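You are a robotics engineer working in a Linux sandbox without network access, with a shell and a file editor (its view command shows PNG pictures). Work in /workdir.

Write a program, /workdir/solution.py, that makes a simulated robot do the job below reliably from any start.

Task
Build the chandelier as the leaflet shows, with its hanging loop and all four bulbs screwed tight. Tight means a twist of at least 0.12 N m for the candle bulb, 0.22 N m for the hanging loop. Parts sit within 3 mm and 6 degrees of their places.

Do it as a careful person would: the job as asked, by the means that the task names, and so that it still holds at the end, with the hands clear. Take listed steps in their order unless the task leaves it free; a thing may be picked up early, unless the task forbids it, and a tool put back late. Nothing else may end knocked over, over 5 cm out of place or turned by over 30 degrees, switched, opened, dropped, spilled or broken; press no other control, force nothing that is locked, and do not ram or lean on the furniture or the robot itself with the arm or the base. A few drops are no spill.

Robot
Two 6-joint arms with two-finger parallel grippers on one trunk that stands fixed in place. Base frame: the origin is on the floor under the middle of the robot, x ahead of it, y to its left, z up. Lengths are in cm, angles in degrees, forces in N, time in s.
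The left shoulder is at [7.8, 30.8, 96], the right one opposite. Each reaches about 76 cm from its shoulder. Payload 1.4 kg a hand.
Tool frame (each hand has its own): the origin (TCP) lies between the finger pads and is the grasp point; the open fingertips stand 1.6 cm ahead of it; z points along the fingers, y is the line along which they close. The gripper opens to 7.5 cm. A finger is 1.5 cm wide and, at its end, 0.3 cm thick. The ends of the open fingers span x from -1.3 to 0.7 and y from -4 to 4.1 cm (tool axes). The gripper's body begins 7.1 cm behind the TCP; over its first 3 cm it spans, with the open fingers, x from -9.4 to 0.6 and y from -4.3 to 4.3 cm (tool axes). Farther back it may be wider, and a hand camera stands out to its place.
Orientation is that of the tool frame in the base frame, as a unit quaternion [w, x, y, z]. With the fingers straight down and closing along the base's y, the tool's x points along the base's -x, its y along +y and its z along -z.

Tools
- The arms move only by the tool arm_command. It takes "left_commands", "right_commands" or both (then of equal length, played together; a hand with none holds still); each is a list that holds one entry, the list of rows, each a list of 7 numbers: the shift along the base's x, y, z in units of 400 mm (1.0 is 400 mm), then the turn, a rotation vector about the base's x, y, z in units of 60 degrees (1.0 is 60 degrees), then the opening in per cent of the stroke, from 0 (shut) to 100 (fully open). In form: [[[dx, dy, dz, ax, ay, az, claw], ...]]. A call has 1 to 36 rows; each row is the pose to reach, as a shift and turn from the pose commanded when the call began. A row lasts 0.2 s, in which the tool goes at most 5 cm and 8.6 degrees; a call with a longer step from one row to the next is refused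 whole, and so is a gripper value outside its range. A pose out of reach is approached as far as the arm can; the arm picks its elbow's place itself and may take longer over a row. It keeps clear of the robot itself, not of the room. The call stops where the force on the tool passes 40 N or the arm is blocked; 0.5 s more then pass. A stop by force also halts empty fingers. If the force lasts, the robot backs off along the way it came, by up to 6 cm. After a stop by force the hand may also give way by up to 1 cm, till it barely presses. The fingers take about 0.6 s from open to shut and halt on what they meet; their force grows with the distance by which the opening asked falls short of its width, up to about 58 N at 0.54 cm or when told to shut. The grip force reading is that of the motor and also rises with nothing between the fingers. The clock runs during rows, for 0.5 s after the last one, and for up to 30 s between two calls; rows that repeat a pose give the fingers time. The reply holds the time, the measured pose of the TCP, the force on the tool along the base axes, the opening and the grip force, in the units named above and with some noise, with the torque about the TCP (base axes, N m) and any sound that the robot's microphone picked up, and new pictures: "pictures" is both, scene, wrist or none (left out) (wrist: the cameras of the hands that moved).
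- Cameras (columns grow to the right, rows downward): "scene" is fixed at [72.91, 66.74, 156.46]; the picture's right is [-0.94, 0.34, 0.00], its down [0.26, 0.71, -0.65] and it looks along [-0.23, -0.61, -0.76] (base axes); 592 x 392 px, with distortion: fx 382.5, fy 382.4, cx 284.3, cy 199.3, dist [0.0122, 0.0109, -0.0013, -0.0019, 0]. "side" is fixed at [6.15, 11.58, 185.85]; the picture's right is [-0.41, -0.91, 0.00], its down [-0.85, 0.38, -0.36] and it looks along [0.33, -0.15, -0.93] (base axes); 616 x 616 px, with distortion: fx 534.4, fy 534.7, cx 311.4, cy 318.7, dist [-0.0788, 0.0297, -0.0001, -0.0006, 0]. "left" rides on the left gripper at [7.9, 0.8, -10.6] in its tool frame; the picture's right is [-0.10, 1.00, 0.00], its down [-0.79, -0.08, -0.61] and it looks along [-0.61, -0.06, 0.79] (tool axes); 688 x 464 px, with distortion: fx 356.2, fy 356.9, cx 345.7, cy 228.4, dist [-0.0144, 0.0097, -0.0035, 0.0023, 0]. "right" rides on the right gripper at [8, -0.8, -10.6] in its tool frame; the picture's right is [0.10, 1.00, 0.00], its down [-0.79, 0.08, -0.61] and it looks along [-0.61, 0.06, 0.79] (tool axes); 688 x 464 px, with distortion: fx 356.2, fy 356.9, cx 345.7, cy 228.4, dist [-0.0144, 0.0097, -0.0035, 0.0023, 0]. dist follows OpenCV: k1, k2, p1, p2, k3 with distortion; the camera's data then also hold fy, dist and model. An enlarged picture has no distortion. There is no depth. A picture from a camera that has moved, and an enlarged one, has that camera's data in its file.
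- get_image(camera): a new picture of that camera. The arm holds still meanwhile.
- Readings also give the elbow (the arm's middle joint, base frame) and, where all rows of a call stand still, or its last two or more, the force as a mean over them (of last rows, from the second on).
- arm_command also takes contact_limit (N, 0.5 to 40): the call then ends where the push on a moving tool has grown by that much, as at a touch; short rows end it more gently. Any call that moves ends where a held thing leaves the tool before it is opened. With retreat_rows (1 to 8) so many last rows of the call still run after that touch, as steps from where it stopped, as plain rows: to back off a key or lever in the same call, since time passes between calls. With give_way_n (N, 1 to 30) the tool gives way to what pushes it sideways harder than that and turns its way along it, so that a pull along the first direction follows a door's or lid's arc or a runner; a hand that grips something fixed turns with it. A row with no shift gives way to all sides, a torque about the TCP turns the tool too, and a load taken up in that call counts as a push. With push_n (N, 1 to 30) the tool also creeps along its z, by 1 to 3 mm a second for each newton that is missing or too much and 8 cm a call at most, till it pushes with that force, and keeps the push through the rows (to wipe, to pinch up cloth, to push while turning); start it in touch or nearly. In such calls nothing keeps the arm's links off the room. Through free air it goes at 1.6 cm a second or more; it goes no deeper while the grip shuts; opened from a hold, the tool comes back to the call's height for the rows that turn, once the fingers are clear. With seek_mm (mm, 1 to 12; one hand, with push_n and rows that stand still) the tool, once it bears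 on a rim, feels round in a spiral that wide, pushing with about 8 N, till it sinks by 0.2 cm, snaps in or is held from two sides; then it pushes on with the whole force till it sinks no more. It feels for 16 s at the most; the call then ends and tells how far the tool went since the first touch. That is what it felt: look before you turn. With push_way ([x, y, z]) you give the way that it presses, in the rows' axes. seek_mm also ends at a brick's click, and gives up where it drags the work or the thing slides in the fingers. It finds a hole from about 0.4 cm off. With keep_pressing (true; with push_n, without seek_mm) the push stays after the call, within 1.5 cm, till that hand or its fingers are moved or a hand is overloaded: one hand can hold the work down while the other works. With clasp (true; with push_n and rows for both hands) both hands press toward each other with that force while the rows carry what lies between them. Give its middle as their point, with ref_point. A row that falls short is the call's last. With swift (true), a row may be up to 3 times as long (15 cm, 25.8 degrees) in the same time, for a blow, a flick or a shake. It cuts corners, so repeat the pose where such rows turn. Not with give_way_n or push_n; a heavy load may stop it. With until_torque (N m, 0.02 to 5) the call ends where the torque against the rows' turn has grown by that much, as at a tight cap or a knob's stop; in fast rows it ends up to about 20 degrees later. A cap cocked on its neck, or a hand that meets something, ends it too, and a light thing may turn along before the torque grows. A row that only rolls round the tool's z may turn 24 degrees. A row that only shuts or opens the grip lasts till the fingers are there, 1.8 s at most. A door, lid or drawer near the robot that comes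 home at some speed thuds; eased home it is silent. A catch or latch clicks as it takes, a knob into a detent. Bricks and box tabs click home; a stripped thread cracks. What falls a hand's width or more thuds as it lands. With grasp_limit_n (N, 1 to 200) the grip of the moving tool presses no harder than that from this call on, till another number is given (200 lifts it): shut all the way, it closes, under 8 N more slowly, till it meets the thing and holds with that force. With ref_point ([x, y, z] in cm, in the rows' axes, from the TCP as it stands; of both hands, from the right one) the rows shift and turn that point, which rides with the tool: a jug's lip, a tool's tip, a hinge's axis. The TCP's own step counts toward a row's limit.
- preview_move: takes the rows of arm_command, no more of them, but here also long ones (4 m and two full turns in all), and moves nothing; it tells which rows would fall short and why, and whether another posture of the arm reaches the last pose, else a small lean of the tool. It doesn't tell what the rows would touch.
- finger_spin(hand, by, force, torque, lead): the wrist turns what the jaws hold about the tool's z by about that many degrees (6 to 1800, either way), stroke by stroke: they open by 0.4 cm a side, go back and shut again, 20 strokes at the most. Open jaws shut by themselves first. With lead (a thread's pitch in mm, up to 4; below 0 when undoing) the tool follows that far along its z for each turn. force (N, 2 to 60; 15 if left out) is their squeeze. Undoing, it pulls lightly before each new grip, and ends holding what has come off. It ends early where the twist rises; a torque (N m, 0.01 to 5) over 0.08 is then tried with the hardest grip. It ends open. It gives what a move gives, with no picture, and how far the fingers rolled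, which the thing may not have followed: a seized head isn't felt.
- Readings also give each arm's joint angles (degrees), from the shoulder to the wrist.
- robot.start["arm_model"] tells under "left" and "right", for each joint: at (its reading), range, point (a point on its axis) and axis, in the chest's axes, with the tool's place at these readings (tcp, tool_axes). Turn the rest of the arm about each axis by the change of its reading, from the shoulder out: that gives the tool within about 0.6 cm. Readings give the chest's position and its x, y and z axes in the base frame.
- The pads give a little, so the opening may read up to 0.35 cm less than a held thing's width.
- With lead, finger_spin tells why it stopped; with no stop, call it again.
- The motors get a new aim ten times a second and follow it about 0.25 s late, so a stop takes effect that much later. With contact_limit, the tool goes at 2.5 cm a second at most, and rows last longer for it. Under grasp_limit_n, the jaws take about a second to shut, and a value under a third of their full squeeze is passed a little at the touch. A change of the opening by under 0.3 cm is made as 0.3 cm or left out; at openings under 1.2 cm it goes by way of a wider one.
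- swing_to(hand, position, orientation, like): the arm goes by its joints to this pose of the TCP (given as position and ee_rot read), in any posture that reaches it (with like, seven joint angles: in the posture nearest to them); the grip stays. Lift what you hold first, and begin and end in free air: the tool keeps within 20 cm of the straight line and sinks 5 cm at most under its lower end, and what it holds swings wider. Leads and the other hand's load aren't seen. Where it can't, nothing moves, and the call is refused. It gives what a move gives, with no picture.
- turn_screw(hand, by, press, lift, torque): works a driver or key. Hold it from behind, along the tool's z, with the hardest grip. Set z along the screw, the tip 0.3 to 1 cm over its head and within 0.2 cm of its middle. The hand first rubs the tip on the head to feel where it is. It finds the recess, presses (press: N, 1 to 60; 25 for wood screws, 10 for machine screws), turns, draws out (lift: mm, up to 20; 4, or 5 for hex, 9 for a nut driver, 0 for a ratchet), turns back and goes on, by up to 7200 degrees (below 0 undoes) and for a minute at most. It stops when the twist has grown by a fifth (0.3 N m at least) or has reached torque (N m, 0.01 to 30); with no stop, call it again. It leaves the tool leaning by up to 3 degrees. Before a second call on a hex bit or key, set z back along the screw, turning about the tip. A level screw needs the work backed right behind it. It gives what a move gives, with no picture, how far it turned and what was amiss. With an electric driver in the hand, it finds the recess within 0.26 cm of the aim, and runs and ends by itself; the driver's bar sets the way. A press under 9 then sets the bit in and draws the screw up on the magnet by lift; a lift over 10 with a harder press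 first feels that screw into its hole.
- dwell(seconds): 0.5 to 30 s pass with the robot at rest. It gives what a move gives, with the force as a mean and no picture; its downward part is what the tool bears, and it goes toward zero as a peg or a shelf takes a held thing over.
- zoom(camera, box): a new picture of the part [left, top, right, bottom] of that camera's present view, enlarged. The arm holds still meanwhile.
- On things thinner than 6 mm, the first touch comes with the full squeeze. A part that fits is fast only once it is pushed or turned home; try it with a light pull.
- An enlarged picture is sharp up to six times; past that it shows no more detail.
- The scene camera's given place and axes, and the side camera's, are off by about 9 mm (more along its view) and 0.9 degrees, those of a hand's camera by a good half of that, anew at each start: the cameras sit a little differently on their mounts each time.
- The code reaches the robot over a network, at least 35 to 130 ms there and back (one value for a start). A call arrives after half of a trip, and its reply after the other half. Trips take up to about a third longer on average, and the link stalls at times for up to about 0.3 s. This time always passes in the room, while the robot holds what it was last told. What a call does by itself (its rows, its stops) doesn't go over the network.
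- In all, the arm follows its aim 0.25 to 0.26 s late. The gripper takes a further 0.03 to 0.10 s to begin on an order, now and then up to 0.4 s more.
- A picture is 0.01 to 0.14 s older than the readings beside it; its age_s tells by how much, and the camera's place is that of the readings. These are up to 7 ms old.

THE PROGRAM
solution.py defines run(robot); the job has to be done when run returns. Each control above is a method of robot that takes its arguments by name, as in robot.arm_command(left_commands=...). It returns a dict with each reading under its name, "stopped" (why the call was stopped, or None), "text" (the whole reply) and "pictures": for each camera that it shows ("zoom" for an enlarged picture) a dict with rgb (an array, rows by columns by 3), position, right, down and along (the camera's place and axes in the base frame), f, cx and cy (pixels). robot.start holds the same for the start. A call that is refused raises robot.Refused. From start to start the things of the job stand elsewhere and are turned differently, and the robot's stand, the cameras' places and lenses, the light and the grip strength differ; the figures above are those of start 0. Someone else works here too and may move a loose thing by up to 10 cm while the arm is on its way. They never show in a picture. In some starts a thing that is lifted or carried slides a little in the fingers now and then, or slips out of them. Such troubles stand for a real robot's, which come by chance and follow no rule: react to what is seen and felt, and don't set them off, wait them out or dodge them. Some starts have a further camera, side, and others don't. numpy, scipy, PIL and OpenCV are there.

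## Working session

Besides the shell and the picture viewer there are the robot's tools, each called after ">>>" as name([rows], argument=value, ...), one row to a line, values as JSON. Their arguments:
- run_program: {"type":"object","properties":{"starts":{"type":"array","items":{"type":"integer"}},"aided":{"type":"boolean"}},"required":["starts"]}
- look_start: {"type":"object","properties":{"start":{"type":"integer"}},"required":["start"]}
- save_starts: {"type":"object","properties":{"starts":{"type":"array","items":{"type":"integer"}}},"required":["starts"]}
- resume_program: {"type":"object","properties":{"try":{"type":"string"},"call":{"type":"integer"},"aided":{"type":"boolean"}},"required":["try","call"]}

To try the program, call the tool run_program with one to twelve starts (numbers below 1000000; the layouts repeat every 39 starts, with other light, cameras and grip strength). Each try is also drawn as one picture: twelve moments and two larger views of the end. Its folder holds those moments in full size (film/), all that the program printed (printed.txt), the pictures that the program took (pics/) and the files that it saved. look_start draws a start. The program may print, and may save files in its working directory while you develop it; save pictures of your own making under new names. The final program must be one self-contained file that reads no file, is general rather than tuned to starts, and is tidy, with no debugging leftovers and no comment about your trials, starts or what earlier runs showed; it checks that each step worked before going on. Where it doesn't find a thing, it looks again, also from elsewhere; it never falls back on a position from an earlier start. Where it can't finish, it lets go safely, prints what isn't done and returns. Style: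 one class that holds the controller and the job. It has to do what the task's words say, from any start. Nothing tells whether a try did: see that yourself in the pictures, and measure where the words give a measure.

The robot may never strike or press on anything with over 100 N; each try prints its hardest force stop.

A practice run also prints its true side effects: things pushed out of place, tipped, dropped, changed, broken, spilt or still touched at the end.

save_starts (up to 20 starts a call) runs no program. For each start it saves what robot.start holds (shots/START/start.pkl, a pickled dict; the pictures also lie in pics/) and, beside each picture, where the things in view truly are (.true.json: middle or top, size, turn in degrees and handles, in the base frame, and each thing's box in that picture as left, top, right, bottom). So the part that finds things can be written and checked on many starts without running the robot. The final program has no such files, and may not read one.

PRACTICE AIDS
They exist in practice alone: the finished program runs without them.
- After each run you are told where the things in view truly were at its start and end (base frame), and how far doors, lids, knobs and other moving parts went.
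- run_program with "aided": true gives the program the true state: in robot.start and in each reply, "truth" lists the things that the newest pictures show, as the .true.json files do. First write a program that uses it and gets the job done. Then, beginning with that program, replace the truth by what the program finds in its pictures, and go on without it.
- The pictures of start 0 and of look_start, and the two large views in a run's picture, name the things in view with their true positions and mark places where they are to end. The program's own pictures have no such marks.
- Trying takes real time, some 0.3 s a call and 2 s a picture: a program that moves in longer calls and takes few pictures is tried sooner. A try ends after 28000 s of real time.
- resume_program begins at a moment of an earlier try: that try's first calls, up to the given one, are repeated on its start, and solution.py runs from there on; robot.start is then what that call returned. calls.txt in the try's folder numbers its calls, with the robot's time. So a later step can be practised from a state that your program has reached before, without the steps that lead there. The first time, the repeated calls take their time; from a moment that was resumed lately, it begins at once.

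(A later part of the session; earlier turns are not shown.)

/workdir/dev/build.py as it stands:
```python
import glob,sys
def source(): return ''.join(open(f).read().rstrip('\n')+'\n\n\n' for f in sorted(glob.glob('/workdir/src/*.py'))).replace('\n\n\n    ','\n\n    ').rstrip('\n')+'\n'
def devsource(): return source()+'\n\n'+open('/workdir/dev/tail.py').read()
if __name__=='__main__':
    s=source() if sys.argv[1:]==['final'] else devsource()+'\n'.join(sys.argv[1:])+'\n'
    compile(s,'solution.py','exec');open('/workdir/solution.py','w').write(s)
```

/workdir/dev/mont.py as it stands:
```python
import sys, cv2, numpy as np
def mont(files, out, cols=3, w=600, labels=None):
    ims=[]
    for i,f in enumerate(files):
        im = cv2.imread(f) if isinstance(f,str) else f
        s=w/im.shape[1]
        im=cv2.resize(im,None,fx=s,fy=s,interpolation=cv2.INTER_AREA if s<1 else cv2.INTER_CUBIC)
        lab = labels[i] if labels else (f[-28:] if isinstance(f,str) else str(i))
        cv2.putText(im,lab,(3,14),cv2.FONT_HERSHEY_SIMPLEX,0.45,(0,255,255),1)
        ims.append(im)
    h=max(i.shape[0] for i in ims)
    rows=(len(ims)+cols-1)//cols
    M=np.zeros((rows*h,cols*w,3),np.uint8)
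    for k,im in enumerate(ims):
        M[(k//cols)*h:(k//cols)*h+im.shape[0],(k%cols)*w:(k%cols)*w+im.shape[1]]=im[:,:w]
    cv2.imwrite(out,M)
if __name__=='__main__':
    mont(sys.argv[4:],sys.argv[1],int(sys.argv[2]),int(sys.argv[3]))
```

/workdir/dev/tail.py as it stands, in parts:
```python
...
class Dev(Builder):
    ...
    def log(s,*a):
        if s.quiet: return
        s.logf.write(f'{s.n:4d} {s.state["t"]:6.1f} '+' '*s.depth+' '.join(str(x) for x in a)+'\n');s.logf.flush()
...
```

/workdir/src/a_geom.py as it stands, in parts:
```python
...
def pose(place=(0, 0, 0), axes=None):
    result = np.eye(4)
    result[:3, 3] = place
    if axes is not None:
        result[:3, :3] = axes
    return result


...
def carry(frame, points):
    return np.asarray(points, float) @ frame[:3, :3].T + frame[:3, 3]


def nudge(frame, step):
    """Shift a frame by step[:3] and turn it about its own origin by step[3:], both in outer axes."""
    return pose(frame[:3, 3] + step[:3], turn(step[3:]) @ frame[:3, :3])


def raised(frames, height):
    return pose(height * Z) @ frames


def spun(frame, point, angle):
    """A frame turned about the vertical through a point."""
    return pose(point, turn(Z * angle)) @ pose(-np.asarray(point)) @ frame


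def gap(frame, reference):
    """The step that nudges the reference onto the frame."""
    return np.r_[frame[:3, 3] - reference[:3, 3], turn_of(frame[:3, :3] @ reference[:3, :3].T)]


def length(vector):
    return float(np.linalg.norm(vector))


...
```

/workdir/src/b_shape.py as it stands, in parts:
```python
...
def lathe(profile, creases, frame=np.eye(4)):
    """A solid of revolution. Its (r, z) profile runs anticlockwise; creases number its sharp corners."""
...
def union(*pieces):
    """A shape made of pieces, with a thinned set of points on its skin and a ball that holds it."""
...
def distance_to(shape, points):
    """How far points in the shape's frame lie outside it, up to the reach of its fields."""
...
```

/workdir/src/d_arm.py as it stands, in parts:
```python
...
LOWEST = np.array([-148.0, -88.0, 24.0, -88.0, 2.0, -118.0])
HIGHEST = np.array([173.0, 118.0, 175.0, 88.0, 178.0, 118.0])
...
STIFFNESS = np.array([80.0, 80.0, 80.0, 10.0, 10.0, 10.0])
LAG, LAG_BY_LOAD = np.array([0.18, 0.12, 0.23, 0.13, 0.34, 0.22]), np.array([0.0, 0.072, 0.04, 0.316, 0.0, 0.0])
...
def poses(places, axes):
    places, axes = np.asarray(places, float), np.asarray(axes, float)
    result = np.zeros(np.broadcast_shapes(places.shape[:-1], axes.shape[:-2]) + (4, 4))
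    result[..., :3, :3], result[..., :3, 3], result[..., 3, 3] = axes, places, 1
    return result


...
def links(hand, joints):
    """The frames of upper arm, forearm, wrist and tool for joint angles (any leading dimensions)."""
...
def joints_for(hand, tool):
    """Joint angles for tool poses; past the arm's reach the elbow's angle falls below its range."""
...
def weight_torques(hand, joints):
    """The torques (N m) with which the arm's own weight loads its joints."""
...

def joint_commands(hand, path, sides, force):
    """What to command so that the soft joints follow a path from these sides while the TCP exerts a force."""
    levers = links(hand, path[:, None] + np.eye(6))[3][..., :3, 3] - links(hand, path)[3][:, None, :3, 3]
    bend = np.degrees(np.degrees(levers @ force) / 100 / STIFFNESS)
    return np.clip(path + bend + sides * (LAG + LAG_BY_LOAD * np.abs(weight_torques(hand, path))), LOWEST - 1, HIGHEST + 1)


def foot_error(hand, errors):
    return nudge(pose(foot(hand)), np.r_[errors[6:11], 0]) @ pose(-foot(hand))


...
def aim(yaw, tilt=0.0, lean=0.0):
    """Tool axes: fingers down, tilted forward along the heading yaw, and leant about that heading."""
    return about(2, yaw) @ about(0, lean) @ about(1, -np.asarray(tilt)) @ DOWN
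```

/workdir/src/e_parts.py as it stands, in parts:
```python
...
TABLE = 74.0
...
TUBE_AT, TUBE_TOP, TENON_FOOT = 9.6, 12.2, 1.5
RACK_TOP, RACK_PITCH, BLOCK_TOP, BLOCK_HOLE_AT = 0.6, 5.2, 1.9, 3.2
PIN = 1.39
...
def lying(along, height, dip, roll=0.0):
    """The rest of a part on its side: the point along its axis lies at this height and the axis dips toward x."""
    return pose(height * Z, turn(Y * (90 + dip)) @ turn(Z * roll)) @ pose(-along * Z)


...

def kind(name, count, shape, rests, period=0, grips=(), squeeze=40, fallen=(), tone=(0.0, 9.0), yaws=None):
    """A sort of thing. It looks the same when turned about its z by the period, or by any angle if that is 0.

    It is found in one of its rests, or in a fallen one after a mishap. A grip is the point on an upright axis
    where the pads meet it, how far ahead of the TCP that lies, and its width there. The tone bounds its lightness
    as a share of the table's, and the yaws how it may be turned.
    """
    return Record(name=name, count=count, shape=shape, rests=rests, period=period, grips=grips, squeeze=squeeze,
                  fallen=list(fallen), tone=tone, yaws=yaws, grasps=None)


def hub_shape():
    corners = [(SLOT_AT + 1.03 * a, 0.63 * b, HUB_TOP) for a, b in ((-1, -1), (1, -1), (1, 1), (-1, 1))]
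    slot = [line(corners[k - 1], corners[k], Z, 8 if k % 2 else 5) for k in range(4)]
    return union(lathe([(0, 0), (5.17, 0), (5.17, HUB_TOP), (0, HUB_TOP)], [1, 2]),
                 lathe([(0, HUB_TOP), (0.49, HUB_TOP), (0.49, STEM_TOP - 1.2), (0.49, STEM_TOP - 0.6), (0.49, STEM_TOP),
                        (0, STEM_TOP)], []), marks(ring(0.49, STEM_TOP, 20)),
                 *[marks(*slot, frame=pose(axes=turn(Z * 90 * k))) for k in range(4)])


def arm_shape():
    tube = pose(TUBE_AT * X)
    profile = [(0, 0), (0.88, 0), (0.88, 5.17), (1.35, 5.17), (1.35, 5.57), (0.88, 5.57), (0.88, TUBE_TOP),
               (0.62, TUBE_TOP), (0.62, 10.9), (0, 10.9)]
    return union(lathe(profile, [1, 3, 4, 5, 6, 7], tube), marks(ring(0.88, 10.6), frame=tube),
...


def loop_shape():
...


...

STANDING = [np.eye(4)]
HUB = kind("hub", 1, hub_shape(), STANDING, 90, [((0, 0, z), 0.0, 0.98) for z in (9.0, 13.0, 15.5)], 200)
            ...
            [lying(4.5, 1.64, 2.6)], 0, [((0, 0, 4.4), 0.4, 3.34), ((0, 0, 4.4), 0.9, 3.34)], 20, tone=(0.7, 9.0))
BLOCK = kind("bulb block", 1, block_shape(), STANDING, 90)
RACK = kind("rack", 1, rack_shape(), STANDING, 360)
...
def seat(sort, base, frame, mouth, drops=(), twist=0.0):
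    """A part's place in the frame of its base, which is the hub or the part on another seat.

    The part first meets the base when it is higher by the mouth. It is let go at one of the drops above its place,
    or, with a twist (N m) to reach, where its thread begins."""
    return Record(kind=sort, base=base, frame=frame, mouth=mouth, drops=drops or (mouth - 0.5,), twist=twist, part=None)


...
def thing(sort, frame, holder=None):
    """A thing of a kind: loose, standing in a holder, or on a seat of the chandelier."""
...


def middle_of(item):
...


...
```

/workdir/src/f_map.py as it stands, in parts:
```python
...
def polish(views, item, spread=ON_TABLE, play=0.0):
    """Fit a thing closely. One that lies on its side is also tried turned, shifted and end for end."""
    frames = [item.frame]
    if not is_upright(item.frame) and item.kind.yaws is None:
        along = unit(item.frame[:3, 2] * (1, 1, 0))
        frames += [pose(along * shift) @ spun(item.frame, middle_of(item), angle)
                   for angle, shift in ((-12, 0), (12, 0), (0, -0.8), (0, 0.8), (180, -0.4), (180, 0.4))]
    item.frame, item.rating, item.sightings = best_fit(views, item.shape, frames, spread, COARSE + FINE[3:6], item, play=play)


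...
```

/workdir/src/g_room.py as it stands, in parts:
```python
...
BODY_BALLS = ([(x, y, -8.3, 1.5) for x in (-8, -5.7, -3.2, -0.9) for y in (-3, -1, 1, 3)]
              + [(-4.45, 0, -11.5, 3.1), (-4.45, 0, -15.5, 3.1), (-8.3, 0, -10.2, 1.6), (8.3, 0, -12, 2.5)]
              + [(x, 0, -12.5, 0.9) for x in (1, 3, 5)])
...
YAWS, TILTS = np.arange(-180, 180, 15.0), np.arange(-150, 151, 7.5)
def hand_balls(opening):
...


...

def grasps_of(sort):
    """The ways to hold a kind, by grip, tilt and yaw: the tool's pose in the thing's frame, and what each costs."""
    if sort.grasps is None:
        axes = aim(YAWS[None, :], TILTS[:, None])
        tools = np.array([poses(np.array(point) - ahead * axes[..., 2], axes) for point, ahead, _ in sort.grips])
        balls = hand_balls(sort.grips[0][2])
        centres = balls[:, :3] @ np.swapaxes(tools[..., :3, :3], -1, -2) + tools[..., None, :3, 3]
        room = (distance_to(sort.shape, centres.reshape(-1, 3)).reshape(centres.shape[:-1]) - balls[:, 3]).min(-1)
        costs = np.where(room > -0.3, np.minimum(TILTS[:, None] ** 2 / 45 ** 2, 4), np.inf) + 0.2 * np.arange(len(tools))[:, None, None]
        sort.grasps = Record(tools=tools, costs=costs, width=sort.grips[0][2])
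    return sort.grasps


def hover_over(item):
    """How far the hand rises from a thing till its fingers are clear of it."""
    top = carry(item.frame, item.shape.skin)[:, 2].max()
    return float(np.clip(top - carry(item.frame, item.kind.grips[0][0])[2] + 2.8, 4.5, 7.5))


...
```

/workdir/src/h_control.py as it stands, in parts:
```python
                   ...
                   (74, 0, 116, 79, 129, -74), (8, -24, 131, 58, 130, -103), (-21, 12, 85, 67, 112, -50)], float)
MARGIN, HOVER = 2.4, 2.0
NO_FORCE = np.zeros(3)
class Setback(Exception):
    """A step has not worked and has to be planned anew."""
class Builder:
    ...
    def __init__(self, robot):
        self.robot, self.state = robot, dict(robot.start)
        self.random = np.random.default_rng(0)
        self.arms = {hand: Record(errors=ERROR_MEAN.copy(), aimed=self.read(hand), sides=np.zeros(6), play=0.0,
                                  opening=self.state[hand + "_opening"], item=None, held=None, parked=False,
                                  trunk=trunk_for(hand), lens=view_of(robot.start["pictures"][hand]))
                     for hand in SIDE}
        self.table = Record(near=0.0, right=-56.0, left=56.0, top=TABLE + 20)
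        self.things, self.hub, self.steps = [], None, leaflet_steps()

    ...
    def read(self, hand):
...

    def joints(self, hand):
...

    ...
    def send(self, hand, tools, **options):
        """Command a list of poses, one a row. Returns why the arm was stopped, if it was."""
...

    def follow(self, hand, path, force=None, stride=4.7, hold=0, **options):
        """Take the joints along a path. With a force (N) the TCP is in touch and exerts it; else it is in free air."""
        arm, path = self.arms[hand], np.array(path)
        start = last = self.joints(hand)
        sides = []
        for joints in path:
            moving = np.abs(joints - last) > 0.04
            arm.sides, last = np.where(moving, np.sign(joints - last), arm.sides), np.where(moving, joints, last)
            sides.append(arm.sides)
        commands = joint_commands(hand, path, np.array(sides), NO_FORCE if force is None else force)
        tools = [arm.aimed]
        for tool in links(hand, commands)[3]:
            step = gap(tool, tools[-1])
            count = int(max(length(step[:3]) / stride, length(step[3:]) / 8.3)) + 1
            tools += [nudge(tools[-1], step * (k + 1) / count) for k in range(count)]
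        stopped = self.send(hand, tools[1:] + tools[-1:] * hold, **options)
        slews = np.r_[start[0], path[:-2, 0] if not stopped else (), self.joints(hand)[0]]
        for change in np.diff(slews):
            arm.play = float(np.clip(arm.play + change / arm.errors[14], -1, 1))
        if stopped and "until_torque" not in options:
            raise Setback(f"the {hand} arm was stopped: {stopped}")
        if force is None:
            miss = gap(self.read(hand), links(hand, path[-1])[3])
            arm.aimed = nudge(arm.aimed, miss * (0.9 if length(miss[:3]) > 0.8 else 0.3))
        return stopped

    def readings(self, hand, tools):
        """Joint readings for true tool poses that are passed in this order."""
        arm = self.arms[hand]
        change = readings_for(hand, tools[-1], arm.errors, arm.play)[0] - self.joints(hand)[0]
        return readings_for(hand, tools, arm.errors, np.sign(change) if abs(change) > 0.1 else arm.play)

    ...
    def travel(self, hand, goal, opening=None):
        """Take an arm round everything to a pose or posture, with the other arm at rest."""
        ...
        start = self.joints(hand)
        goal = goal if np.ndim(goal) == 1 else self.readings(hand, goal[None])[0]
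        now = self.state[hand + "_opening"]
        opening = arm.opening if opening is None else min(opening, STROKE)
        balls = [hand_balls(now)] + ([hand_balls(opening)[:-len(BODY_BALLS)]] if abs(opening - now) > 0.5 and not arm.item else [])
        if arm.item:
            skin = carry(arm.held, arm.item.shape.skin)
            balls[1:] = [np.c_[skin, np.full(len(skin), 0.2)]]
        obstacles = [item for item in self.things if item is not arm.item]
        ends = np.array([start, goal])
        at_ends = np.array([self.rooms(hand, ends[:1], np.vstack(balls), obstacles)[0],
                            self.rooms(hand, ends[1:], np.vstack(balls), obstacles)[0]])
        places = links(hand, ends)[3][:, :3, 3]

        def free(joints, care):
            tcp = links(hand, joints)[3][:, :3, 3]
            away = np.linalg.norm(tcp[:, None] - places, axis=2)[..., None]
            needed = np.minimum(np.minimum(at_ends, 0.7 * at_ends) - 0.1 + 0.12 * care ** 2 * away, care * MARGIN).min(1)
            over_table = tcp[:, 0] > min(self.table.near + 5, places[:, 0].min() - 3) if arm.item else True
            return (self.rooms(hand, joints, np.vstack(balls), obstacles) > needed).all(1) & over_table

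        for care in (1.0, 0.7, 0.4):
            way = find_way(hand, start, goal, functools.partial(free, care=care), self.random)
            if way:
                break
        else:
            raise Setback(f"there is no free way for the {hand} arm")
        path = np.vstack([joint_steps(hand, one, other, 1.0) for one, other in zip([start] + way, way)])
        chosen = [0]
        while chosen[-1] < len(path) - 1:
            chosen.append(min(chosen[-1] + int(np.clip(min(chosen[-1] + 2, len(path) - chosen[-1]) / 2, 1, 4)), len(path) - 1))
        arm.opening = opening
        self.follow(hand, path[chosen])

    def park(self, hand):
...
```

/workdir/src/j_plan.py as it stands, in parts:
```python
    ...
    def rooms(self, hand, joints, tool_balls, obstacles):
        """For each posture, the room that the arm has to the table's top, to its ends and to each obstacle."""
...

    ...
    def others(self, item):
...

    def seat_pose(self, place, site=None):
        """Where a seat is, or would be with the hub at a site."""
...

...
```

View /workdir/dev/m1.png

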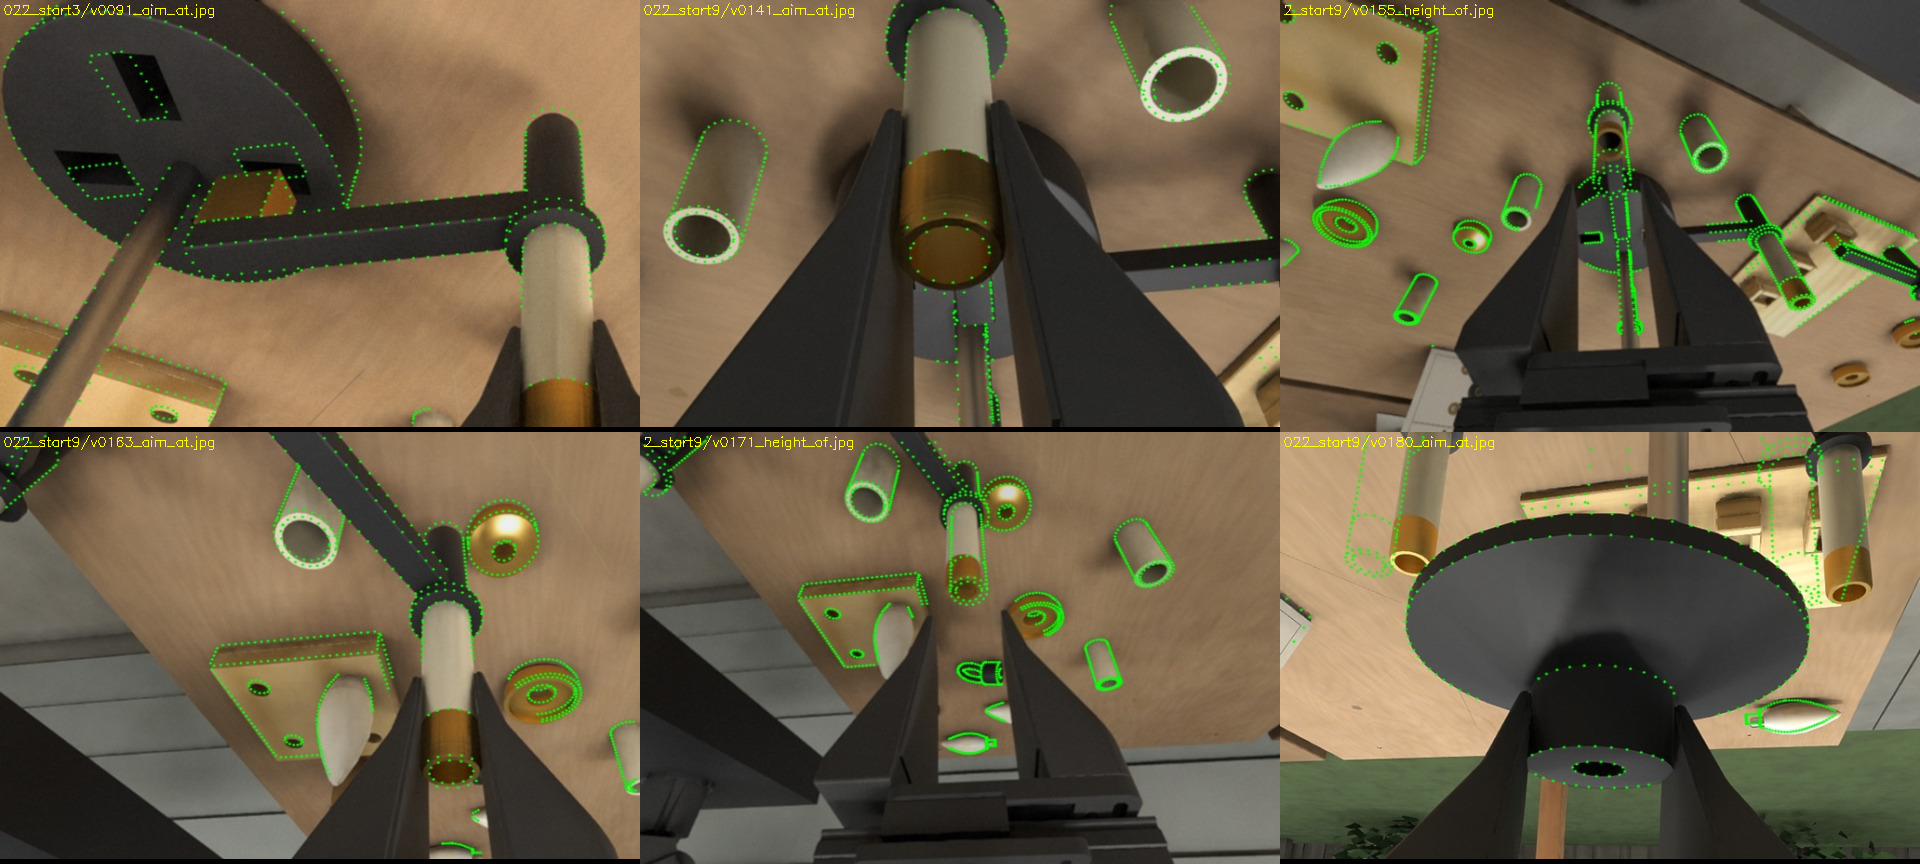

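```bash
cd /workdir; grep choose_slide runs/022_start3/log.txt | cut -c1-220; cat dev/fr1.py; cat dev/e3.py | head -60; ls runs; python dev/mont.py dev/m1.png 2 688 runs/022_start3/v0071_sight_loose.jpg runs/022_start3/v0083_sight_loose.jpg
```

```text
  68  190.2  -> choose_slide {cost=1.23 item=hub@[42.57 13.03 83.2 ] hand=left grasp=<[0. 0. 9.] tilt 8 yaw 45> opening=3.38 goal=<[32.5  3.  74. ] tilt 0 yaw 45>} 
from lib import *
for s in (0,6):
    L=pickle.load(open(f'../runs/005_start{s}/log.pkl','rb'));st=pickle.load(open(f'../runs/005_start{s}/start.pkl','rb'))
    for h in SIDE:
        M=[]
        for e in L:
            if e['name']=='get_image' and e['args']['camera']==h:
                p=e['reply']['pictures'][h];R=quatR(e['state'][h+'_ee_rot']);M.append(np.r_[R.T@(p['position']-np.array(e['state'][h+'_position'])),R.T@p['along']*57])
        print(s,h,np.mean(M,0),np.std(M,0))
        p=np.array(st[h+'_position']);R=quatR(st[h+'_ee_rot']);q0=ik(h,p,R);rows=[]
        for e in L:
            if e['name']=='arm_command' and h+'_commands' in e['args']:
                r=np.array(e['args'][h+'_commands'][0][-1]);p=p+r[:3]*40;R=rv(r[3:6]*60)@R
                qc=ik(h,p,R);qm=ik(h,e['state'][h+'_position'],quatR(e['state'][h+'_ee_rot']))
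                rows.append(np.r_[qm-q0,qc-qm]);q0=qm
        rows=np.array(rows)
        for sg in(1,-1):
            print('  ',sg,[f"{np.mean(rows[rows[:,j]*sg>2,6+j]):.2f}±{np.std(rows[rows[:,j]*sg>2,6+j]):.2f}" for j in range(6)], [f"{np.mean(rows[(rows[:,j]*sg>.2)&(rows[:,j]*sg<2),6+j]):.2f}" for j in range(6)])
L=pickle.load(open(f'../runs/004_start0/log.pkl','rb'));st=pickle.load(open(f'../runs/005_start0/start.pkl','rb'));h='right'
p=np.array(st[h+'_position']);R=quatR(st[h+'_ee_rot']);q0=ik(h,p,R)
for e in L[:40]:
    r=np.array(e['args'][h+'_commands'][0][-1]);p=p+r[:3]*40;R=rv(r[3:6]*60)@R
    qc=ik(h,p,R);qm=ik(h,e['state'][h+'_position'],quatR(e['state'][h+'_ee_rot']));print((qm-q0)[:4],(qc-qm)[:4]);q0=qm
import sys; sys.path.insert(0,'/workdir/dev')
from lib import *
def run(robot):
    D=Dev(robot)
    try: go(D,robot)
    finally: D.save()
def go(D,robot):
    st=robot.start['pictures'];h='right'
    def goj(h,p,R,zmin=99):
        for part in range(4):
            q0=D.q(h);q1=ik(h,p,R)
            if np.abs(q1-q0).max()>50 :
                pm,Rm,_=fk(h,q0+(q1-q0)*45/np.abs(q1-q0).max());pm[2]=max(pm[2],zmin);D.go(h,pm,Rm,it=1)
        return D.go(h,p,R,it=1,hold=1)
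    sc=st['scene']
    for k in range(4): print(D.pic(h)['position'])
    p=np.array([40,-12,106.])
    los=p+[0,0,6]-sc['position'];los/=np.linalg.norm(los)
    for ax,sg in((1,1),(0,-1),(0,1)):
        best=None
        for a in range(0,360,10):
          for s2 in ((1,-1) if ax==1 else (sg,)):
            e=np.eye(3)[ax]*s2;R0=Rot.align_vectors([los],[e])[0].as_matrix();R=rv(los*a)@R0
            m=min(margin(h,p,R),15)-R[2,2]*10
            if best is None or m>best[0]: best=(m,R)
        print(ax,best[0])
        if best[0]<3: continue
        goj(h,p,best[1],104)
        for cl in(100,0):
            D.rel(h,[0,0,0],claw=cl,hold=4)
            D.zoomat('scene',sc,p+best[1]@[-1,0,-10],17,tag=f'hand{ax}{cl}')
        D.rel(h,[0,0,0],claw=100,hold=3)
    goj(h,[35,-50,102],ori(0));goj(h,[44,-52,86],ori(-30,0),80)
    for cl in(100,70,40,15,0,100):
        D.rel(h,[0,0,0],claw=cl,hold=4);D.pic(h,f'fing{cl}');D.call('zoom',f'fingz{cl}',camera=h,box=[200,130,500,332])
    goj(h,[40,-45,99],ori(0))
    def look(h,name,c,yaws,half,dist=9,tilt=0):
        for yaw in yaws:
            R=ori(yaw,tilt);p=np.array(c)-R@[-0.5,0,2]-R@np.array([-.61,0,.79])*dist
            if margin(h,p,R)<3: print('skip',name,yaw);continue
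            up=np.r_[p[:2],max(99,p[2])]
            while margin(h,up,R)<1: up[0]-=1
            goj(h,up,R);goj(h,p,R,80);cam=D.pic(h,name);D.zoomat(h,cam,c,half,tag=name);D.go(h,up,R,it=1)
    look(h,'bulb',[47.5,-20.5,75.5],(0,-70),5.5,12)
    look(h,'bulb',[47.5,-20.5,75.5],(0,),5.5,14,25)
    look(h,'loop',[49.5,-7,75],(-10,-50),4,12)
    look(h,'loop',[49.5,-7,75],(10,),4,14,25)
    look(h,'block',[37,-29,76],(-60,0),8,12)
    goj(h,[25,-45,101],ori(0));h='left'
    look(h,'arm',[33.5,19,79],(0,-50),8,13,20)
    look(h,'arm',[33.5,21,79],(0,),8,13,35)
    look(h,'cup',[48,45.9,75],(20,),4.5,4,30)
    look(h,'cup',[48,45.9,75],(0,),4.5,4,0)
    D.save()
002_start0
004_start0
005_start0
005_start11
005_start6
006_start0
007_start0
008_start0
009_start0
010_start0
011_start0
012_start0
013_start0
014_start0
015_start0
016_start0
017_start0
018_start0
019_start0
020_start1
020_start13
020_start17
020_start2
020_start3
020_start7
020_start8
020_start9
021_start0
022_start3
022_start9
```

View /workdir/dev/m1.png

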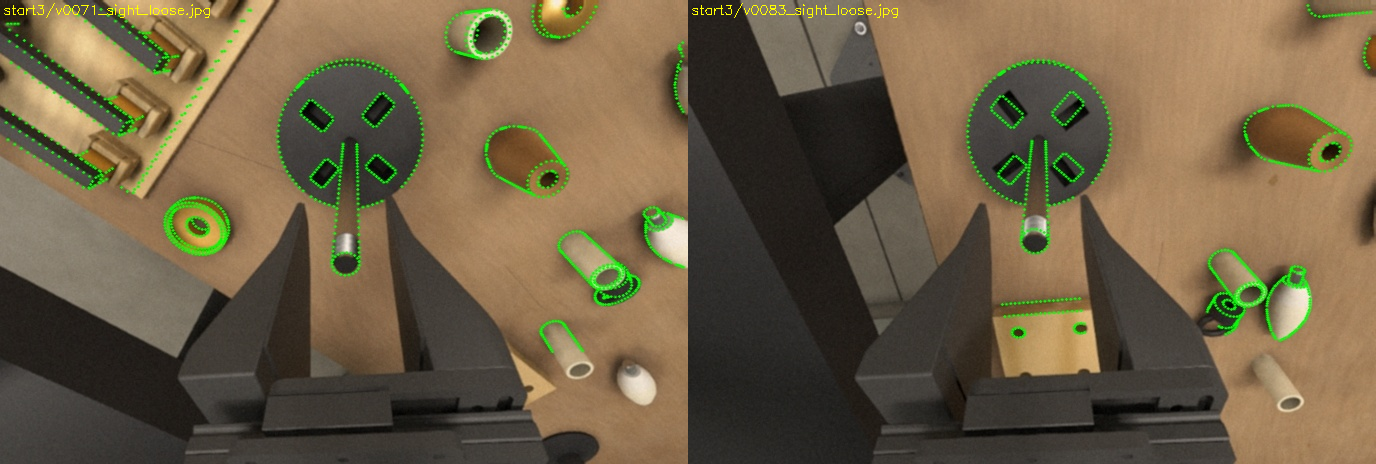

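```bash
cd /workdir; cat > dev/x1.py <<'EOF'
def xinsert(s,plan):
    hand,place,arm=plan.hand,plan.seat,s.arms[plan.hand]
    s.travel(hand, raised(s.seat_pose(place) @ plan.grasp, place.mouth + HOVER))
    out={}
    def cmd(dqs):
        q=joints_for(hand,arm.aimed);s.send(hand,list(links(hand,q+np.array(dqs))[3]));return s.joints(hand)
    for j in range(5):
        rows=[];c=0;q0=s.joints(hand)
        for st in [0.1]*12+[-0.1]*22+[0.1]*10:
            q=cmd([np.eye(6)[j]*st]);c+=st;rows.append(np.r_[c,q-q0])
        out[j]=np.array(rows);s.log('J',j,out[j][:,1+j]);s.log('  others',np.ptp(out[j][:,1:],axis=0))
    # decaying dither
    for amp in (0.8,0.5):
      for k in range(6):
        d=s.random.normal(0,0.25,6);n=10;t=np.arange(n)
        seq=[d+amp*(1-i/(n-1))*np.sign(np.cos(np.pi*i/1+0.1))*np.array([.6,1.2,1,1,1,.6]) for i in t]
        q=cmd(seq);s.log('dither',amp,q-joints_for(hand,arm.aimed))
    pickle.dump(out,open('x1.pkl','wb'));raise SystemExit
Dev.insert=xinsert
EOF
echo /workdir/runs/022_start9/state_0095_mount.pkl > dev/resume.txt; python dev/build.py "$(cat dev/x1.py)"; grep -n '^ *9[3-7]' runs/022_start9/calls.txt | cut -c1-150
```

```text
93:93 246.5 s arm_command
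94:94 248.1 s arm_command
95:95 248.1 s get_image
96:96 253.8 s arm_command
97:97 253.8 s get_image
```

>>> resume_program(try="022_start9", call=95)

```text
start 9: the program ran to its end; ended at 492 s after 254 calls; force stops 0; side effects: lamp arm1 is still touched; picture: runs/023_start9/film.png
truly, at the start (base frame, cm): chandelier hub middle [54.4, 14.4, 83.2], turned 172.0 degrees; chandelier arm middle [28.5, 30.9, 80.7], turned 90.0 degrees; candle cup middle [38.3, 52.5, 74.8], turned 78.0 degrees; candle sleeve middle [36.4, -3.4, 76.6], turned 88.0 degrees; chandelier arm middle [33.7, 30.9, 80.7], turned 90.0 degrees; candle cup middle [50.6, 54.1, 74.8], turned 69.0 degrees; candle sleeve middle [55.3, -26.2, 76.6], turned 94.0 degrees; chandelier arm middle [38.9, 30.9, 80.7], turned 90.0 degrees; candle cup middle [55.2, 3.1, 74.8], turned -177.0 degrees; candle sleeve middle [25.1, 8.1, 76.6], turned -77.0 degrees; chandelier arm middle [44.1, 30.9, 80.7], turned 90.0 degrees; candle cup middle [33.5, 6.1, 74.8], turned 97.0 degrees; candle sleeve middle [55.2, -11.1, 76.6], turned 149.0 degrees; hub cover middle [30.4, -38.2, 75.5], turned 64.0 degrees; oak column middle [31.6, -28.0, 77.9], turned -137.0 degrees; brass collar middle [44.9, -7.1, 74.8], turned -128.0 degrees
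truly, at the end (base frame, cm): chandelier hub middle [35.8, 6.2, 83.2], turned -150.0 degrees; chandelier arm middle [28.5, 30.9, 80.7], turned 90.0 degrees; candle cup middle [38.3, 52.5, 74.8], turned 78.0 degrees; candle sleeve middle [36.4, -3.4, 76.6], turned 88.0 degrees; chandelier arm middle [42.9, 10.9, 82.5], turned 35.0 degrees; candle cup middle [50.6, 54.1, 74.8], turned 69.0 degrees; candle sleeve middle [55.3, -26.2, 76.6], turned 94.0 degrees; chandelier arm middle [38.9, 30.9, 80.7], turned 90.0 degrees; candle cup middle [55.2, 3.1, 74.8], turned -177.0 degrees; candle sleeve middle [25.1, 8.1, 76.6], turned -77.0 degrees; chandelier arm middle [44.1, 30.9, 80.7], turned 90.0 degrees; candle cup middle [47.5, -19.2, 74.8], turned 112.0 degrees; candle sleeve middle [55.2, -11.1, 76.6], turned 149.0 degrees; hub cover middle [30.4, -38.2, 75.5], turned 64.0 degrees; oak column middle [31.6, -28.0, 77.9], turned -137.0 degrees; brass collar middle [49.6, -31.3, 74.8], turned -67.0 degrees
Traceback (most recent call last):
  File "solution.py", line 1936, in mount
    self.insert(plan)
    ~~~~~~~~~~~^^^^^^
  File "solution.py", line 2086, in xinsert
    pickle.dump(out,open('x1.pkl','wb'));raise SystemExit
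                                         ^^^^^^^^^^^^^^^^
SystemExit
calls 349 cpu 7 seated 0
```

```bash
cd /workdir; grep -A1 ' J \|dither' runs/023_start9/log.txt | grep -v '^--' | sed 's/  */ /g' | cut -c1-330
```

```text
 161 326.7 J 0 [ 0.06 0.08 0.33 0.37 0.39 0.57 0.67 0.74 0.84 0.95 1.02 1.15 1.15 1.12 1.07 1.02 0.95 0.84 0.83 0.77 0.77 0.72 0.53 0.42 0.37 0.36 0.14 0.13 -0.06 -0.18 -0.17 -0.43 -0.47
 -0.64 -0.57 -0.59 -0.4 -0.43 -0.39 -0.37 -0.32 -0.25 -0.19 -0.05]
 205 360.4 J 1 [ 0.01 -0.08 -0.05 -0.05 0.33 0.23 0.25 0.35 0.36 0.73 0.73 0.78 0.76 0.76 0.84 0.8 0.77 0.77 0.94 0.91 0.92 0.8 0.79 0.8 0.8 0.78 0.72 0.69 0.72 0.7 0.7 0.6 0.4
 0.35 0.36 0.37 0.36 0.39 0.44 0.43 0.43 0.5 0.41 0.35]
 249 393.8 J 2 [ 0.21 0.15 0.14 0.19 0.4 0.59 0.55 0.58 0.49 0.98 1.36 1.19 1.41 1.16 1.12 0.94 0.89 0.86 0.79 0.51 0.44 0.5 -0.03 -0.11 -0.12 0.05 -0.4 -0.54 -0.48 -0.55 -0.55 -0.44 -1.19
 -1.41 -1.14 -1.15 -1.21 -1.19 -0.82 -0.81 -0.79 -0.7 -0.68 -0.2 ]
 293 427.5 J 3 [ 0.09 0.13 0.35 0.44 0.48 0.75 0.79 0.82 0.83 1.13 1.15 1.18 1.16 1.13 1.17 0.95 1.13 1.13 0.97 0.97 0.97 0.97 0.8 0.62 0.59 -0.09 -0.08 0.02 0.05 -0.29 -0.31 -0.29 -0.37
 -0.32 -0.33 -0.33 -0.5 -0.08 0.02 0.04 0.04 -0.21 -0.1 -0.07]
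 337 460.7 J 4 [ 0. 0. 0.13 0.13 0.12 0.53 0.42 0.41 0.51 0.85 0.85 0.85 0.85 0.85 0.85 0.85 0.61 0.76 0.76 0.52 0.52 0.52 0.53 0.39 0.41 0.42 0.3 0.05 0.18 0.18 -0.19 -0.2 -0.43
 -0.56 -0.56 -0.56 -0.56 -0.43 -0.17 -0.31 -0.31 -0.31 -0.32 -0.2 ]
 338 463.3 dither 0.8 [-0.15 -0.12 0.45 -0.15 0.09 -0.22]
 339 465.8 dither 0.8 [-0.04 0.15 0.28 -0.41 0.3 -0.2 ]
 340 468.4 dither 0.8 [ 0.01 0.14 0.44 -0.27 0.21 -0.28]
 341 471.1 dither 0.8 [ 0.01 0.26 0.36 -0.19 0.23 -0.34]
 342 473.6 dither 0.8 [-0.08 0.16 0.55 -0.27 0.14 -0.08]
 343 476.2 dither 0.8 [ 0.04 0.05 0.59 -0.44 0.33 -0.16]
 344 478.8 dither 0.5 [-0.06 0.21 0.7 -0.2 0.21 -0.11]
 345 481.3 dither 0.5 [-0.06 -0.08 0.52 -0.08 0.31 -0.16]
 346 483.9 dither 0.5 [-0.13 -0.03 0.51 -0.35 0.24 -0.12]
 347 486.6 dither 0.5 [-0.05 -0.14 0.69 -0.49 0.2 -0.15]
 348 489.2 dither 0.5 [-0.13 -0.1 0.44 -0.43 0.09 -0.15]
 349 491.8 dither 0.5 [ 0.05 -0.21 0.65 -0.33 0.22 -0.26]
 349 491.8 -> mount EXC cpu 2.1
```

```bash
cd /workdir; ls runs/023_start9/film; head -c 1500 runs/023_start9/printed.txt | head -3 | cut -c1-200; sed -n '1,16p' runs/023_start9/log.txt | cut -c1-200
```

```text
00_0s.png
01_27s.png
02_53s.png
03_76s.png
04_110s.png
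05_147s.png
06_200s.png
07_237s.png
08_300s.png
09_351s.png
10_433s.png
11_492s.png
Traceback (most recent call last):
  File "solution.py", line 1936, in mount
    self.insert(plan)
```

View /workdir/runs/023_start9/film.png

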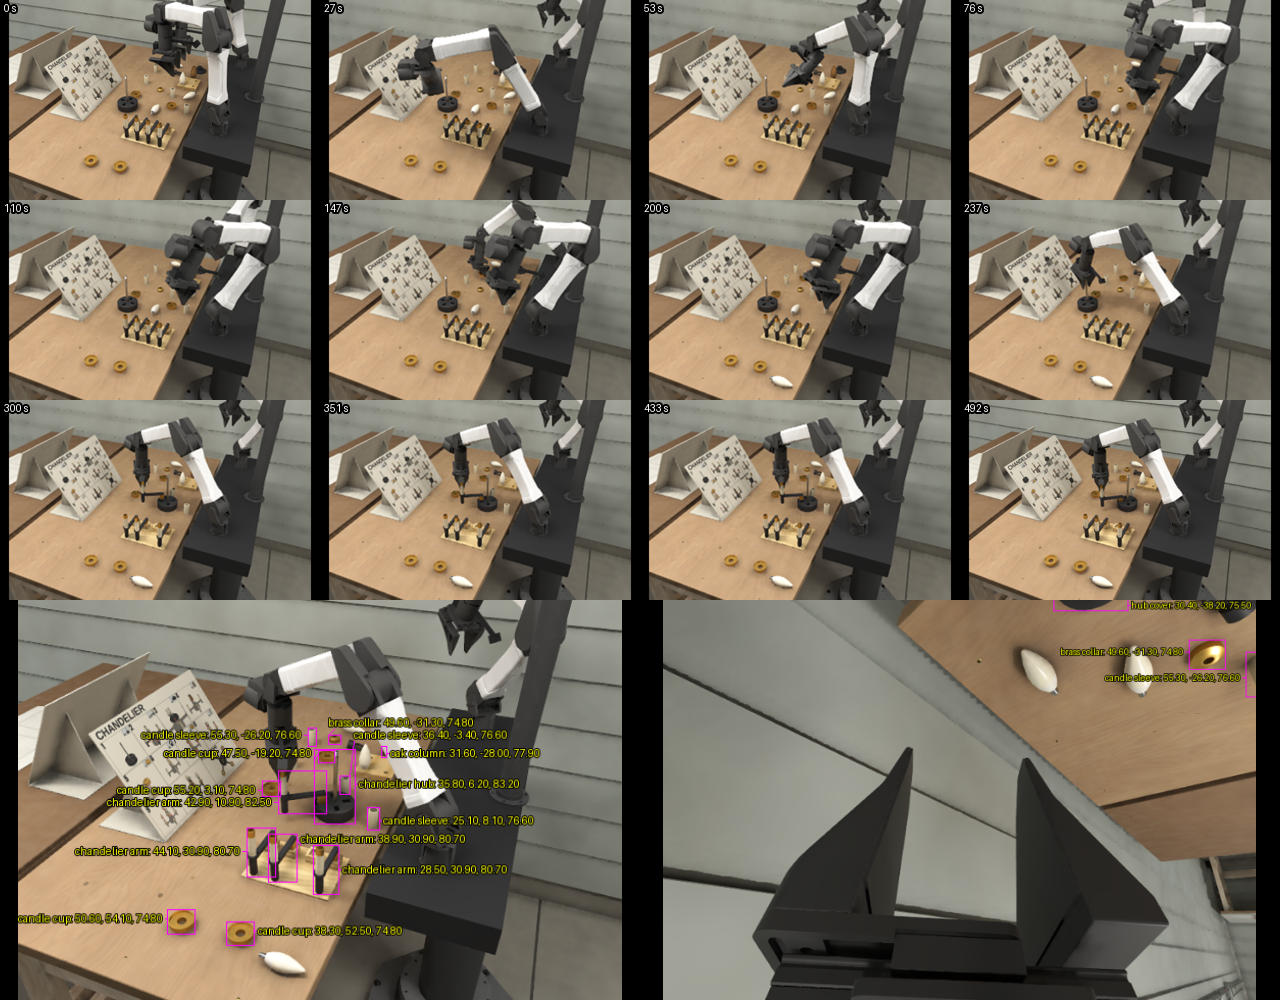

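```bash
cd /workdir; python - <<'EOF'
import re
def sub(f,a,b,n=1):
    s=open(f).read();assert a in s,(f,a);open(f,'w').write(s.replace(a,b) if n==0 else s.replace(a,b,n))
def between(f,a,b,new):
    s=open(f).read();i=s.index(a);j=s.index(b,i) if b else len(s);open(f,'w').write(s[:i]+new+s[j:])
open('dev/ed.py','w').write('''def sub(f,a,b,n=1):
    f='/workdir/src/'+f if '/' not in f else f
    s=open(f).read();assert a in s,(f,a);open(f,'w').write(s.replace(a,b) if n==0 else s.replace(a,b,n))
def between(f,a,b,new):
    f='/workdir/src/'+f if '/' not in f else f
    s=open(f).read();i=s.index(a);j=s.index(b,i) if b else len(s);open(f,'w').write(s[:i]+new+s[j:])
''')
between('src/d_arm.py','def joint_commands','def foot_error','''def joint_commands(hand, path, sides, loads):
    """What to command so that the soft joints follow a path from these sides under loads.

    A load is a point in the tool frame and the force (N, for each row or for all) that the tool exerts there."""
    changes = (links(hand, path[:, None] + np.eye(6))[3] - links(hand, path)[3][:, None])[..., :3, :]
    torques = sum(np.degrees((changes @ np.r_[point, 1] * force[..., None, :]).sum(-1)) / 100 for point, force in loads)
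    lag = LAG + LAG_BY_LOAD * np.abs(weight_torques(hand, path) - torques)
    return np.clip(path + np.degrees(torques / STIFFNESS) + sides * lag, LOWEST - 1, HIGHEST + 1)


''')
between('src/e_parts.py','def kind(','def hub_shape','''def kind(name, count, shape, rests, period=0, grips=(), squeeze=40, weight=0.0, tip=(0, 0, 0), peg=False, fallen=(),
         tone=(0.0, 9.0), yaws=None):
    """A sort of thing. It looks the same when turned about its z by the period, or by any angle if that is 0.

    It is found in one of its rests, or in a fallen one after a mishap. A grip is the point on an upright axis
    where the pads meet it, how far ahead of the TCP that lies, and its width there. Squeeze and weight are in N.
    The tip is the middle of the face that meets its seat first: the end of a peg, or else the mouth of a bore.
    The tone bounds its lightness as a share of the table's, and the yaws how it may be turned.
    """
    return Record(name=name, count=count, shape=shape, rests=rests, period=period, grips=grips, squeeze=squeeze,
                  weight=weight, tip=np.array(tip, float), peg=peg, fallen=list(fallen), tone=tone, yaws=yaws, grasps=None)


''')
between('src/e_parts.py','STANDING = ','BLOCK = kind','''def round_shape(profile, creases):
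    return union(lathe(profile, creases))


STANDING = [np.eye(4)]
HUB = kind("hub", 1, hub_shape(), STANDING, 90, [((0, 0, z), 0.0, 0.98) for z in (13.5, 16.0, 9.0)], 200)
ARM = kind("arm", 4, arm_shape(), [pose(RACK_TOP * Z - 5 * X)], 360,
           [((TUBE_AT, 0, 10.2), 0.0, 1.76), ((TUBE_AT, 0, 11.0), 0.3, 1.76)], 200, 1.3, TENON_FOOT * Z, True,
           [lying(5.4, 1.1, 0.0, roll) for roll in (90, -90)])
COVER = kind("hub cover", 1,
             round_shape([(0.57, 0), (4.39, 0), (4.39, 0.39), (1.6, 1.3), (1.6, 3.0), (0.57, 3.0)], [1, 2, 3, 4, 5]),
             STANDING, 0, [((0, 0, 2.4), 0.7, 3.2)], weight=1.0)
COLUMN = kind("oak column", 1,
              round_shape([(0.57, 0), (1.21, 0), (1.74, 1.46), (2.0, 2.92), (1.61, 5.36), (1.2, 7.8), (0.57, 7.8)],
                          [0, 1, 5, 6]),
              STANDING, 0, [((0, 0, 2.92), 0.2, 4.0)], weight=0.4, fallen=[lying(2.92, 2.0, 9.0)])
COLLAR = kind("brass collar", 1, round_shape([(0.57, 0), (1.8, 0), (1.8, 1.09), (0.9, 1.6), (0.57, 1.6)], [0, 1, 2, 4]),
              STANDING, 0, [((0, 0, 0.9), 0.9, 3.6), ((0, 0, 1.1), 1.0, 3.6)], weight=0.4)
LOOP = kind("hanging loop", 1, loop_shape(), [lying(2.5, 1.11, 15.7, 90.0)], 180, [((0, 0, 0.85), 0.5, 2.72)],
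            weight=0.4, fallen=STANDING, tone=(0.0, 0.58))
CUP = kind("candle cup", 4,
           round_shape([(0.97, 0), (2.32, 0), (2.65, 0.75), (2.65, 1.7), (2.34, 1.7), (2.34, 1.2), (0.97, 1.2)],
                       [0, 1, 3, 4, 5, 6]),
           STANDING, 0, [((0, 0, 1.3), 0.7, 5.3)], weight=0.4)
SLEEVE = kind("candle sleeve", 4, round_shape([(0.97, 0), (1.25, 0), (1.25, 5.2), (0.97, 5.2)], [0, 1, 2, 3]),
              STANDING, 0, [((0, 0, 3.0), 0.0, 2.5)], 20, 0.1, fallen=[lying(2.6, 1.25, 0.0)])
BULB = kind("candle bulb", 4,
            round_shape([(0, 0), (0.5, 0), (0.5, PIN), (0.9, PIN), (1.455, 2.78), (1.67, 4.0), (1.62, 5.2), (1.31, 6.5),
                         (0.77, 8.0), (0.15, 9.1), (0, 9.1)], [1, 2, 3]),
            [lying(4.5, 1.64, 2.6)], 0, [((0, 0, 4.4), 0.4, 3.34), ((0, 0, 4.4), 0.9, 3.34)], 25, 0.25, peg=True,
            tone=(0.7, 9.0))
''')
sub('src/e_parts.py','twist=twist, part=None)','twist=twist,\n                  part=None, done=False)')
sub('src/f_map.py','''    """Fit a thing closely. One that lies on its side is also tried turned, shifted and end for end."""
    frames = [item.frame]
''','''    """Fit a thing closely. It is also tried turned and, if it lies on its side, shifted and end for end."""
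    frames = [item.frame]
    if item.kind is HUB:
        frames += [spun(item.frame, middle_of(item), angle) for angle in (-36, -24, -12, 12, 24, 36)]
''')
between('src/g_room.py','def grasps_of','def hover_over','''def grasps_of(sort):
    """The ways to hold a kind, by grip, tilt and yaw: the tool's pose in the thing's frame, and what each costs.

    Where the tip lies aside of the grip, the fingers should close along that line: so the camera sees the tip."""
    if sort.grasps is None:
        axes = aim(YAWS[None, :], TILTS[:, None])
        tools = np.array([poses(np.array(point) - ahead * axes[..., 2], axes) for point, ahead, _ in sort.grips])
        balls = hand_balls(sort.grips[0][2])
        balls[-len(BODY_BALLS):, 3] += 0.9
        centres = balls[:, :3] @ np.swapaxes(tools[..., :3, :3], -1, -2) + tools[..., None, :3, 3]
        room = (distance_to(sort.shape, centres.reshape(-1, 3)).reshape(centres.shape[:-1]) - balls[:, 3]).min(-1)
        costs = np.minimum((TILTS[:, None] / 45) ** 2, 4) + 0.2 * np.arange(len(tools))[:, None, None]
        costs = costs + 0.4 * sort.grips[0][0][0] * np.cos(np.radians(YAWS)) ** 2
        sort.grasps = Record(tools=tools, costs=np.where(room > -0.3, costs, np.inf), width=sort.grips[0][2])
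    return sort.grasps


''')
# control
between('src/h_control.py','    def follow(','    def readings(','''    def follow(self, hand, path, force=None, stride=4.7, hold=0, **options):
        """Take the joints along a path, in free air or with the held thing's tip exerting a force (N)."""
        arm, path = self.arms[hand], np.array(path)
        start = last = self.joints(hand)
        sides = []
        for joints in path:
            moving = np.abs(joints - last) > 0.04
            arm.sides, last = np.where(moving, np.sign(joints - last), arm.sides), np.where(moving, joints, last)
            sides.append(arm.sides)
        loads = [(np.zeros(3), NO_FORCE if force is None else force)]
        if arm.item:
            sort = arm.item.kind
            loads = [(carry(arm.held, sort.tip), loads[0][1]), (carry(arm.held, sort.shape.middle), sort.weight * Z)]
        tools = [arm.aimed]
        for tool in links(hand, joint_commands(hand, path, np.array(sides), loads))[3]:
            step = gap(tool, tools[-1])
            count = int(max(length(step[:3]) / stride, length(step[3:]) / 8.3)) + 1
            tools += [nudge(tools[-1], step * (k + 1) / count) for k in range(count)]
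        stopped = self.send(hand, tools[1:] + tools[-1:] * hold, **options)
        slews = np.r_[start[0], path[:-2, 0] if not stopped else (), self.joints(hand)[0]]
        for change in np.diff(slews):
            arm.play = float(np.clip(arm.play + change / arm.errors[14], -1, 1))
        if stopped and not options:
            raise Setback(f"the {hand} arm was stopped: {stopped}")
        if force is None:
            miss = gap(self.read(hand), links(hand, path[-1])[3])
            arm.aimed = nudge(arm.aimed, 0.35 * miss / max(1, length(miss[:3])))
        return stopped

''')
sub('src/h_control.py','opening=self.state[hand + "_opening"], item=None, held=None, parked=False,','opening=self.state[hand + "_opening"], item=None, held=None, grasp=None,\n                                  parked=False, clear=0.0,')
between('src/h_control.py','        obstacles = [item for item in self.things if item is not arm.item]','        for care in','''        balls, obstacles, ends = np.vstack(balls), self.others(arm.item), np.array([start, goal])
        at_ends, places = self.rooms(hand, ends, balls, obstacles), links(hand, ends)[3][:, :3, 3]
        margins = np.r_[FLIGHT, np.full(at_ends.shape[1] - 1, MARGIN)]

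        def free(joints, care):
            """The room that is needed grows with the distance from either end, and a load stays over the table."""
            tcp = links(hand, joints)[3][:, :3, 3]
            away = np.linalg.norm(tcp[:, None] - places, axis=2)[..., None]
            needed = np.minimum(at_ends, 0.7 * at_ends) - 0.1 + margins * care ** 2 * away / 20
            over_table = tcp[:, 0] > min(self.table.near + 5, places[:, 0].min() - 3) if arm.item else True
            return (self.rooms(hand, joints, balls, obstacles) > np.minimum(needed.min(1), care * margins)).all(1) & over_table

''')
sub('src/h_control.py','''        arm.opening = opening
        self.follow(hand, path[chosen])
''','''        arm.opening, arm.clear = opening, 0.0
        self.follow(hand, path[chosen])
        arm.clear = self.tool(hand)[2, 3]
''')
sub('src/h_control.py','MARGIN, HOVER = 2.4, 2.0','MARGIN, FLIGHT, HOVER = 2.4, 8.5, 2.0\nTIPPING = 7.0')
sub('src/h_control.py','self.table = Record(near=0.0, right=-56.0, left=56.0, top=TABLE + 20)','self.table = Record(near=0.0, right=-56.0, left=56.0, top=TABLE + 14)')
EOF
grep -n "top=" src/*.py
```

```text
src/f_map.py:253:    return Record(near=xs[near] + 0.5, right=ys[right] + 0.5, left=ys[left] + 0.5, top=TABLE)
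src/h_control.py:26:        self.table = Record(near=0.0, right=-56.0, left=56.0, top=TABLE + 14)
```

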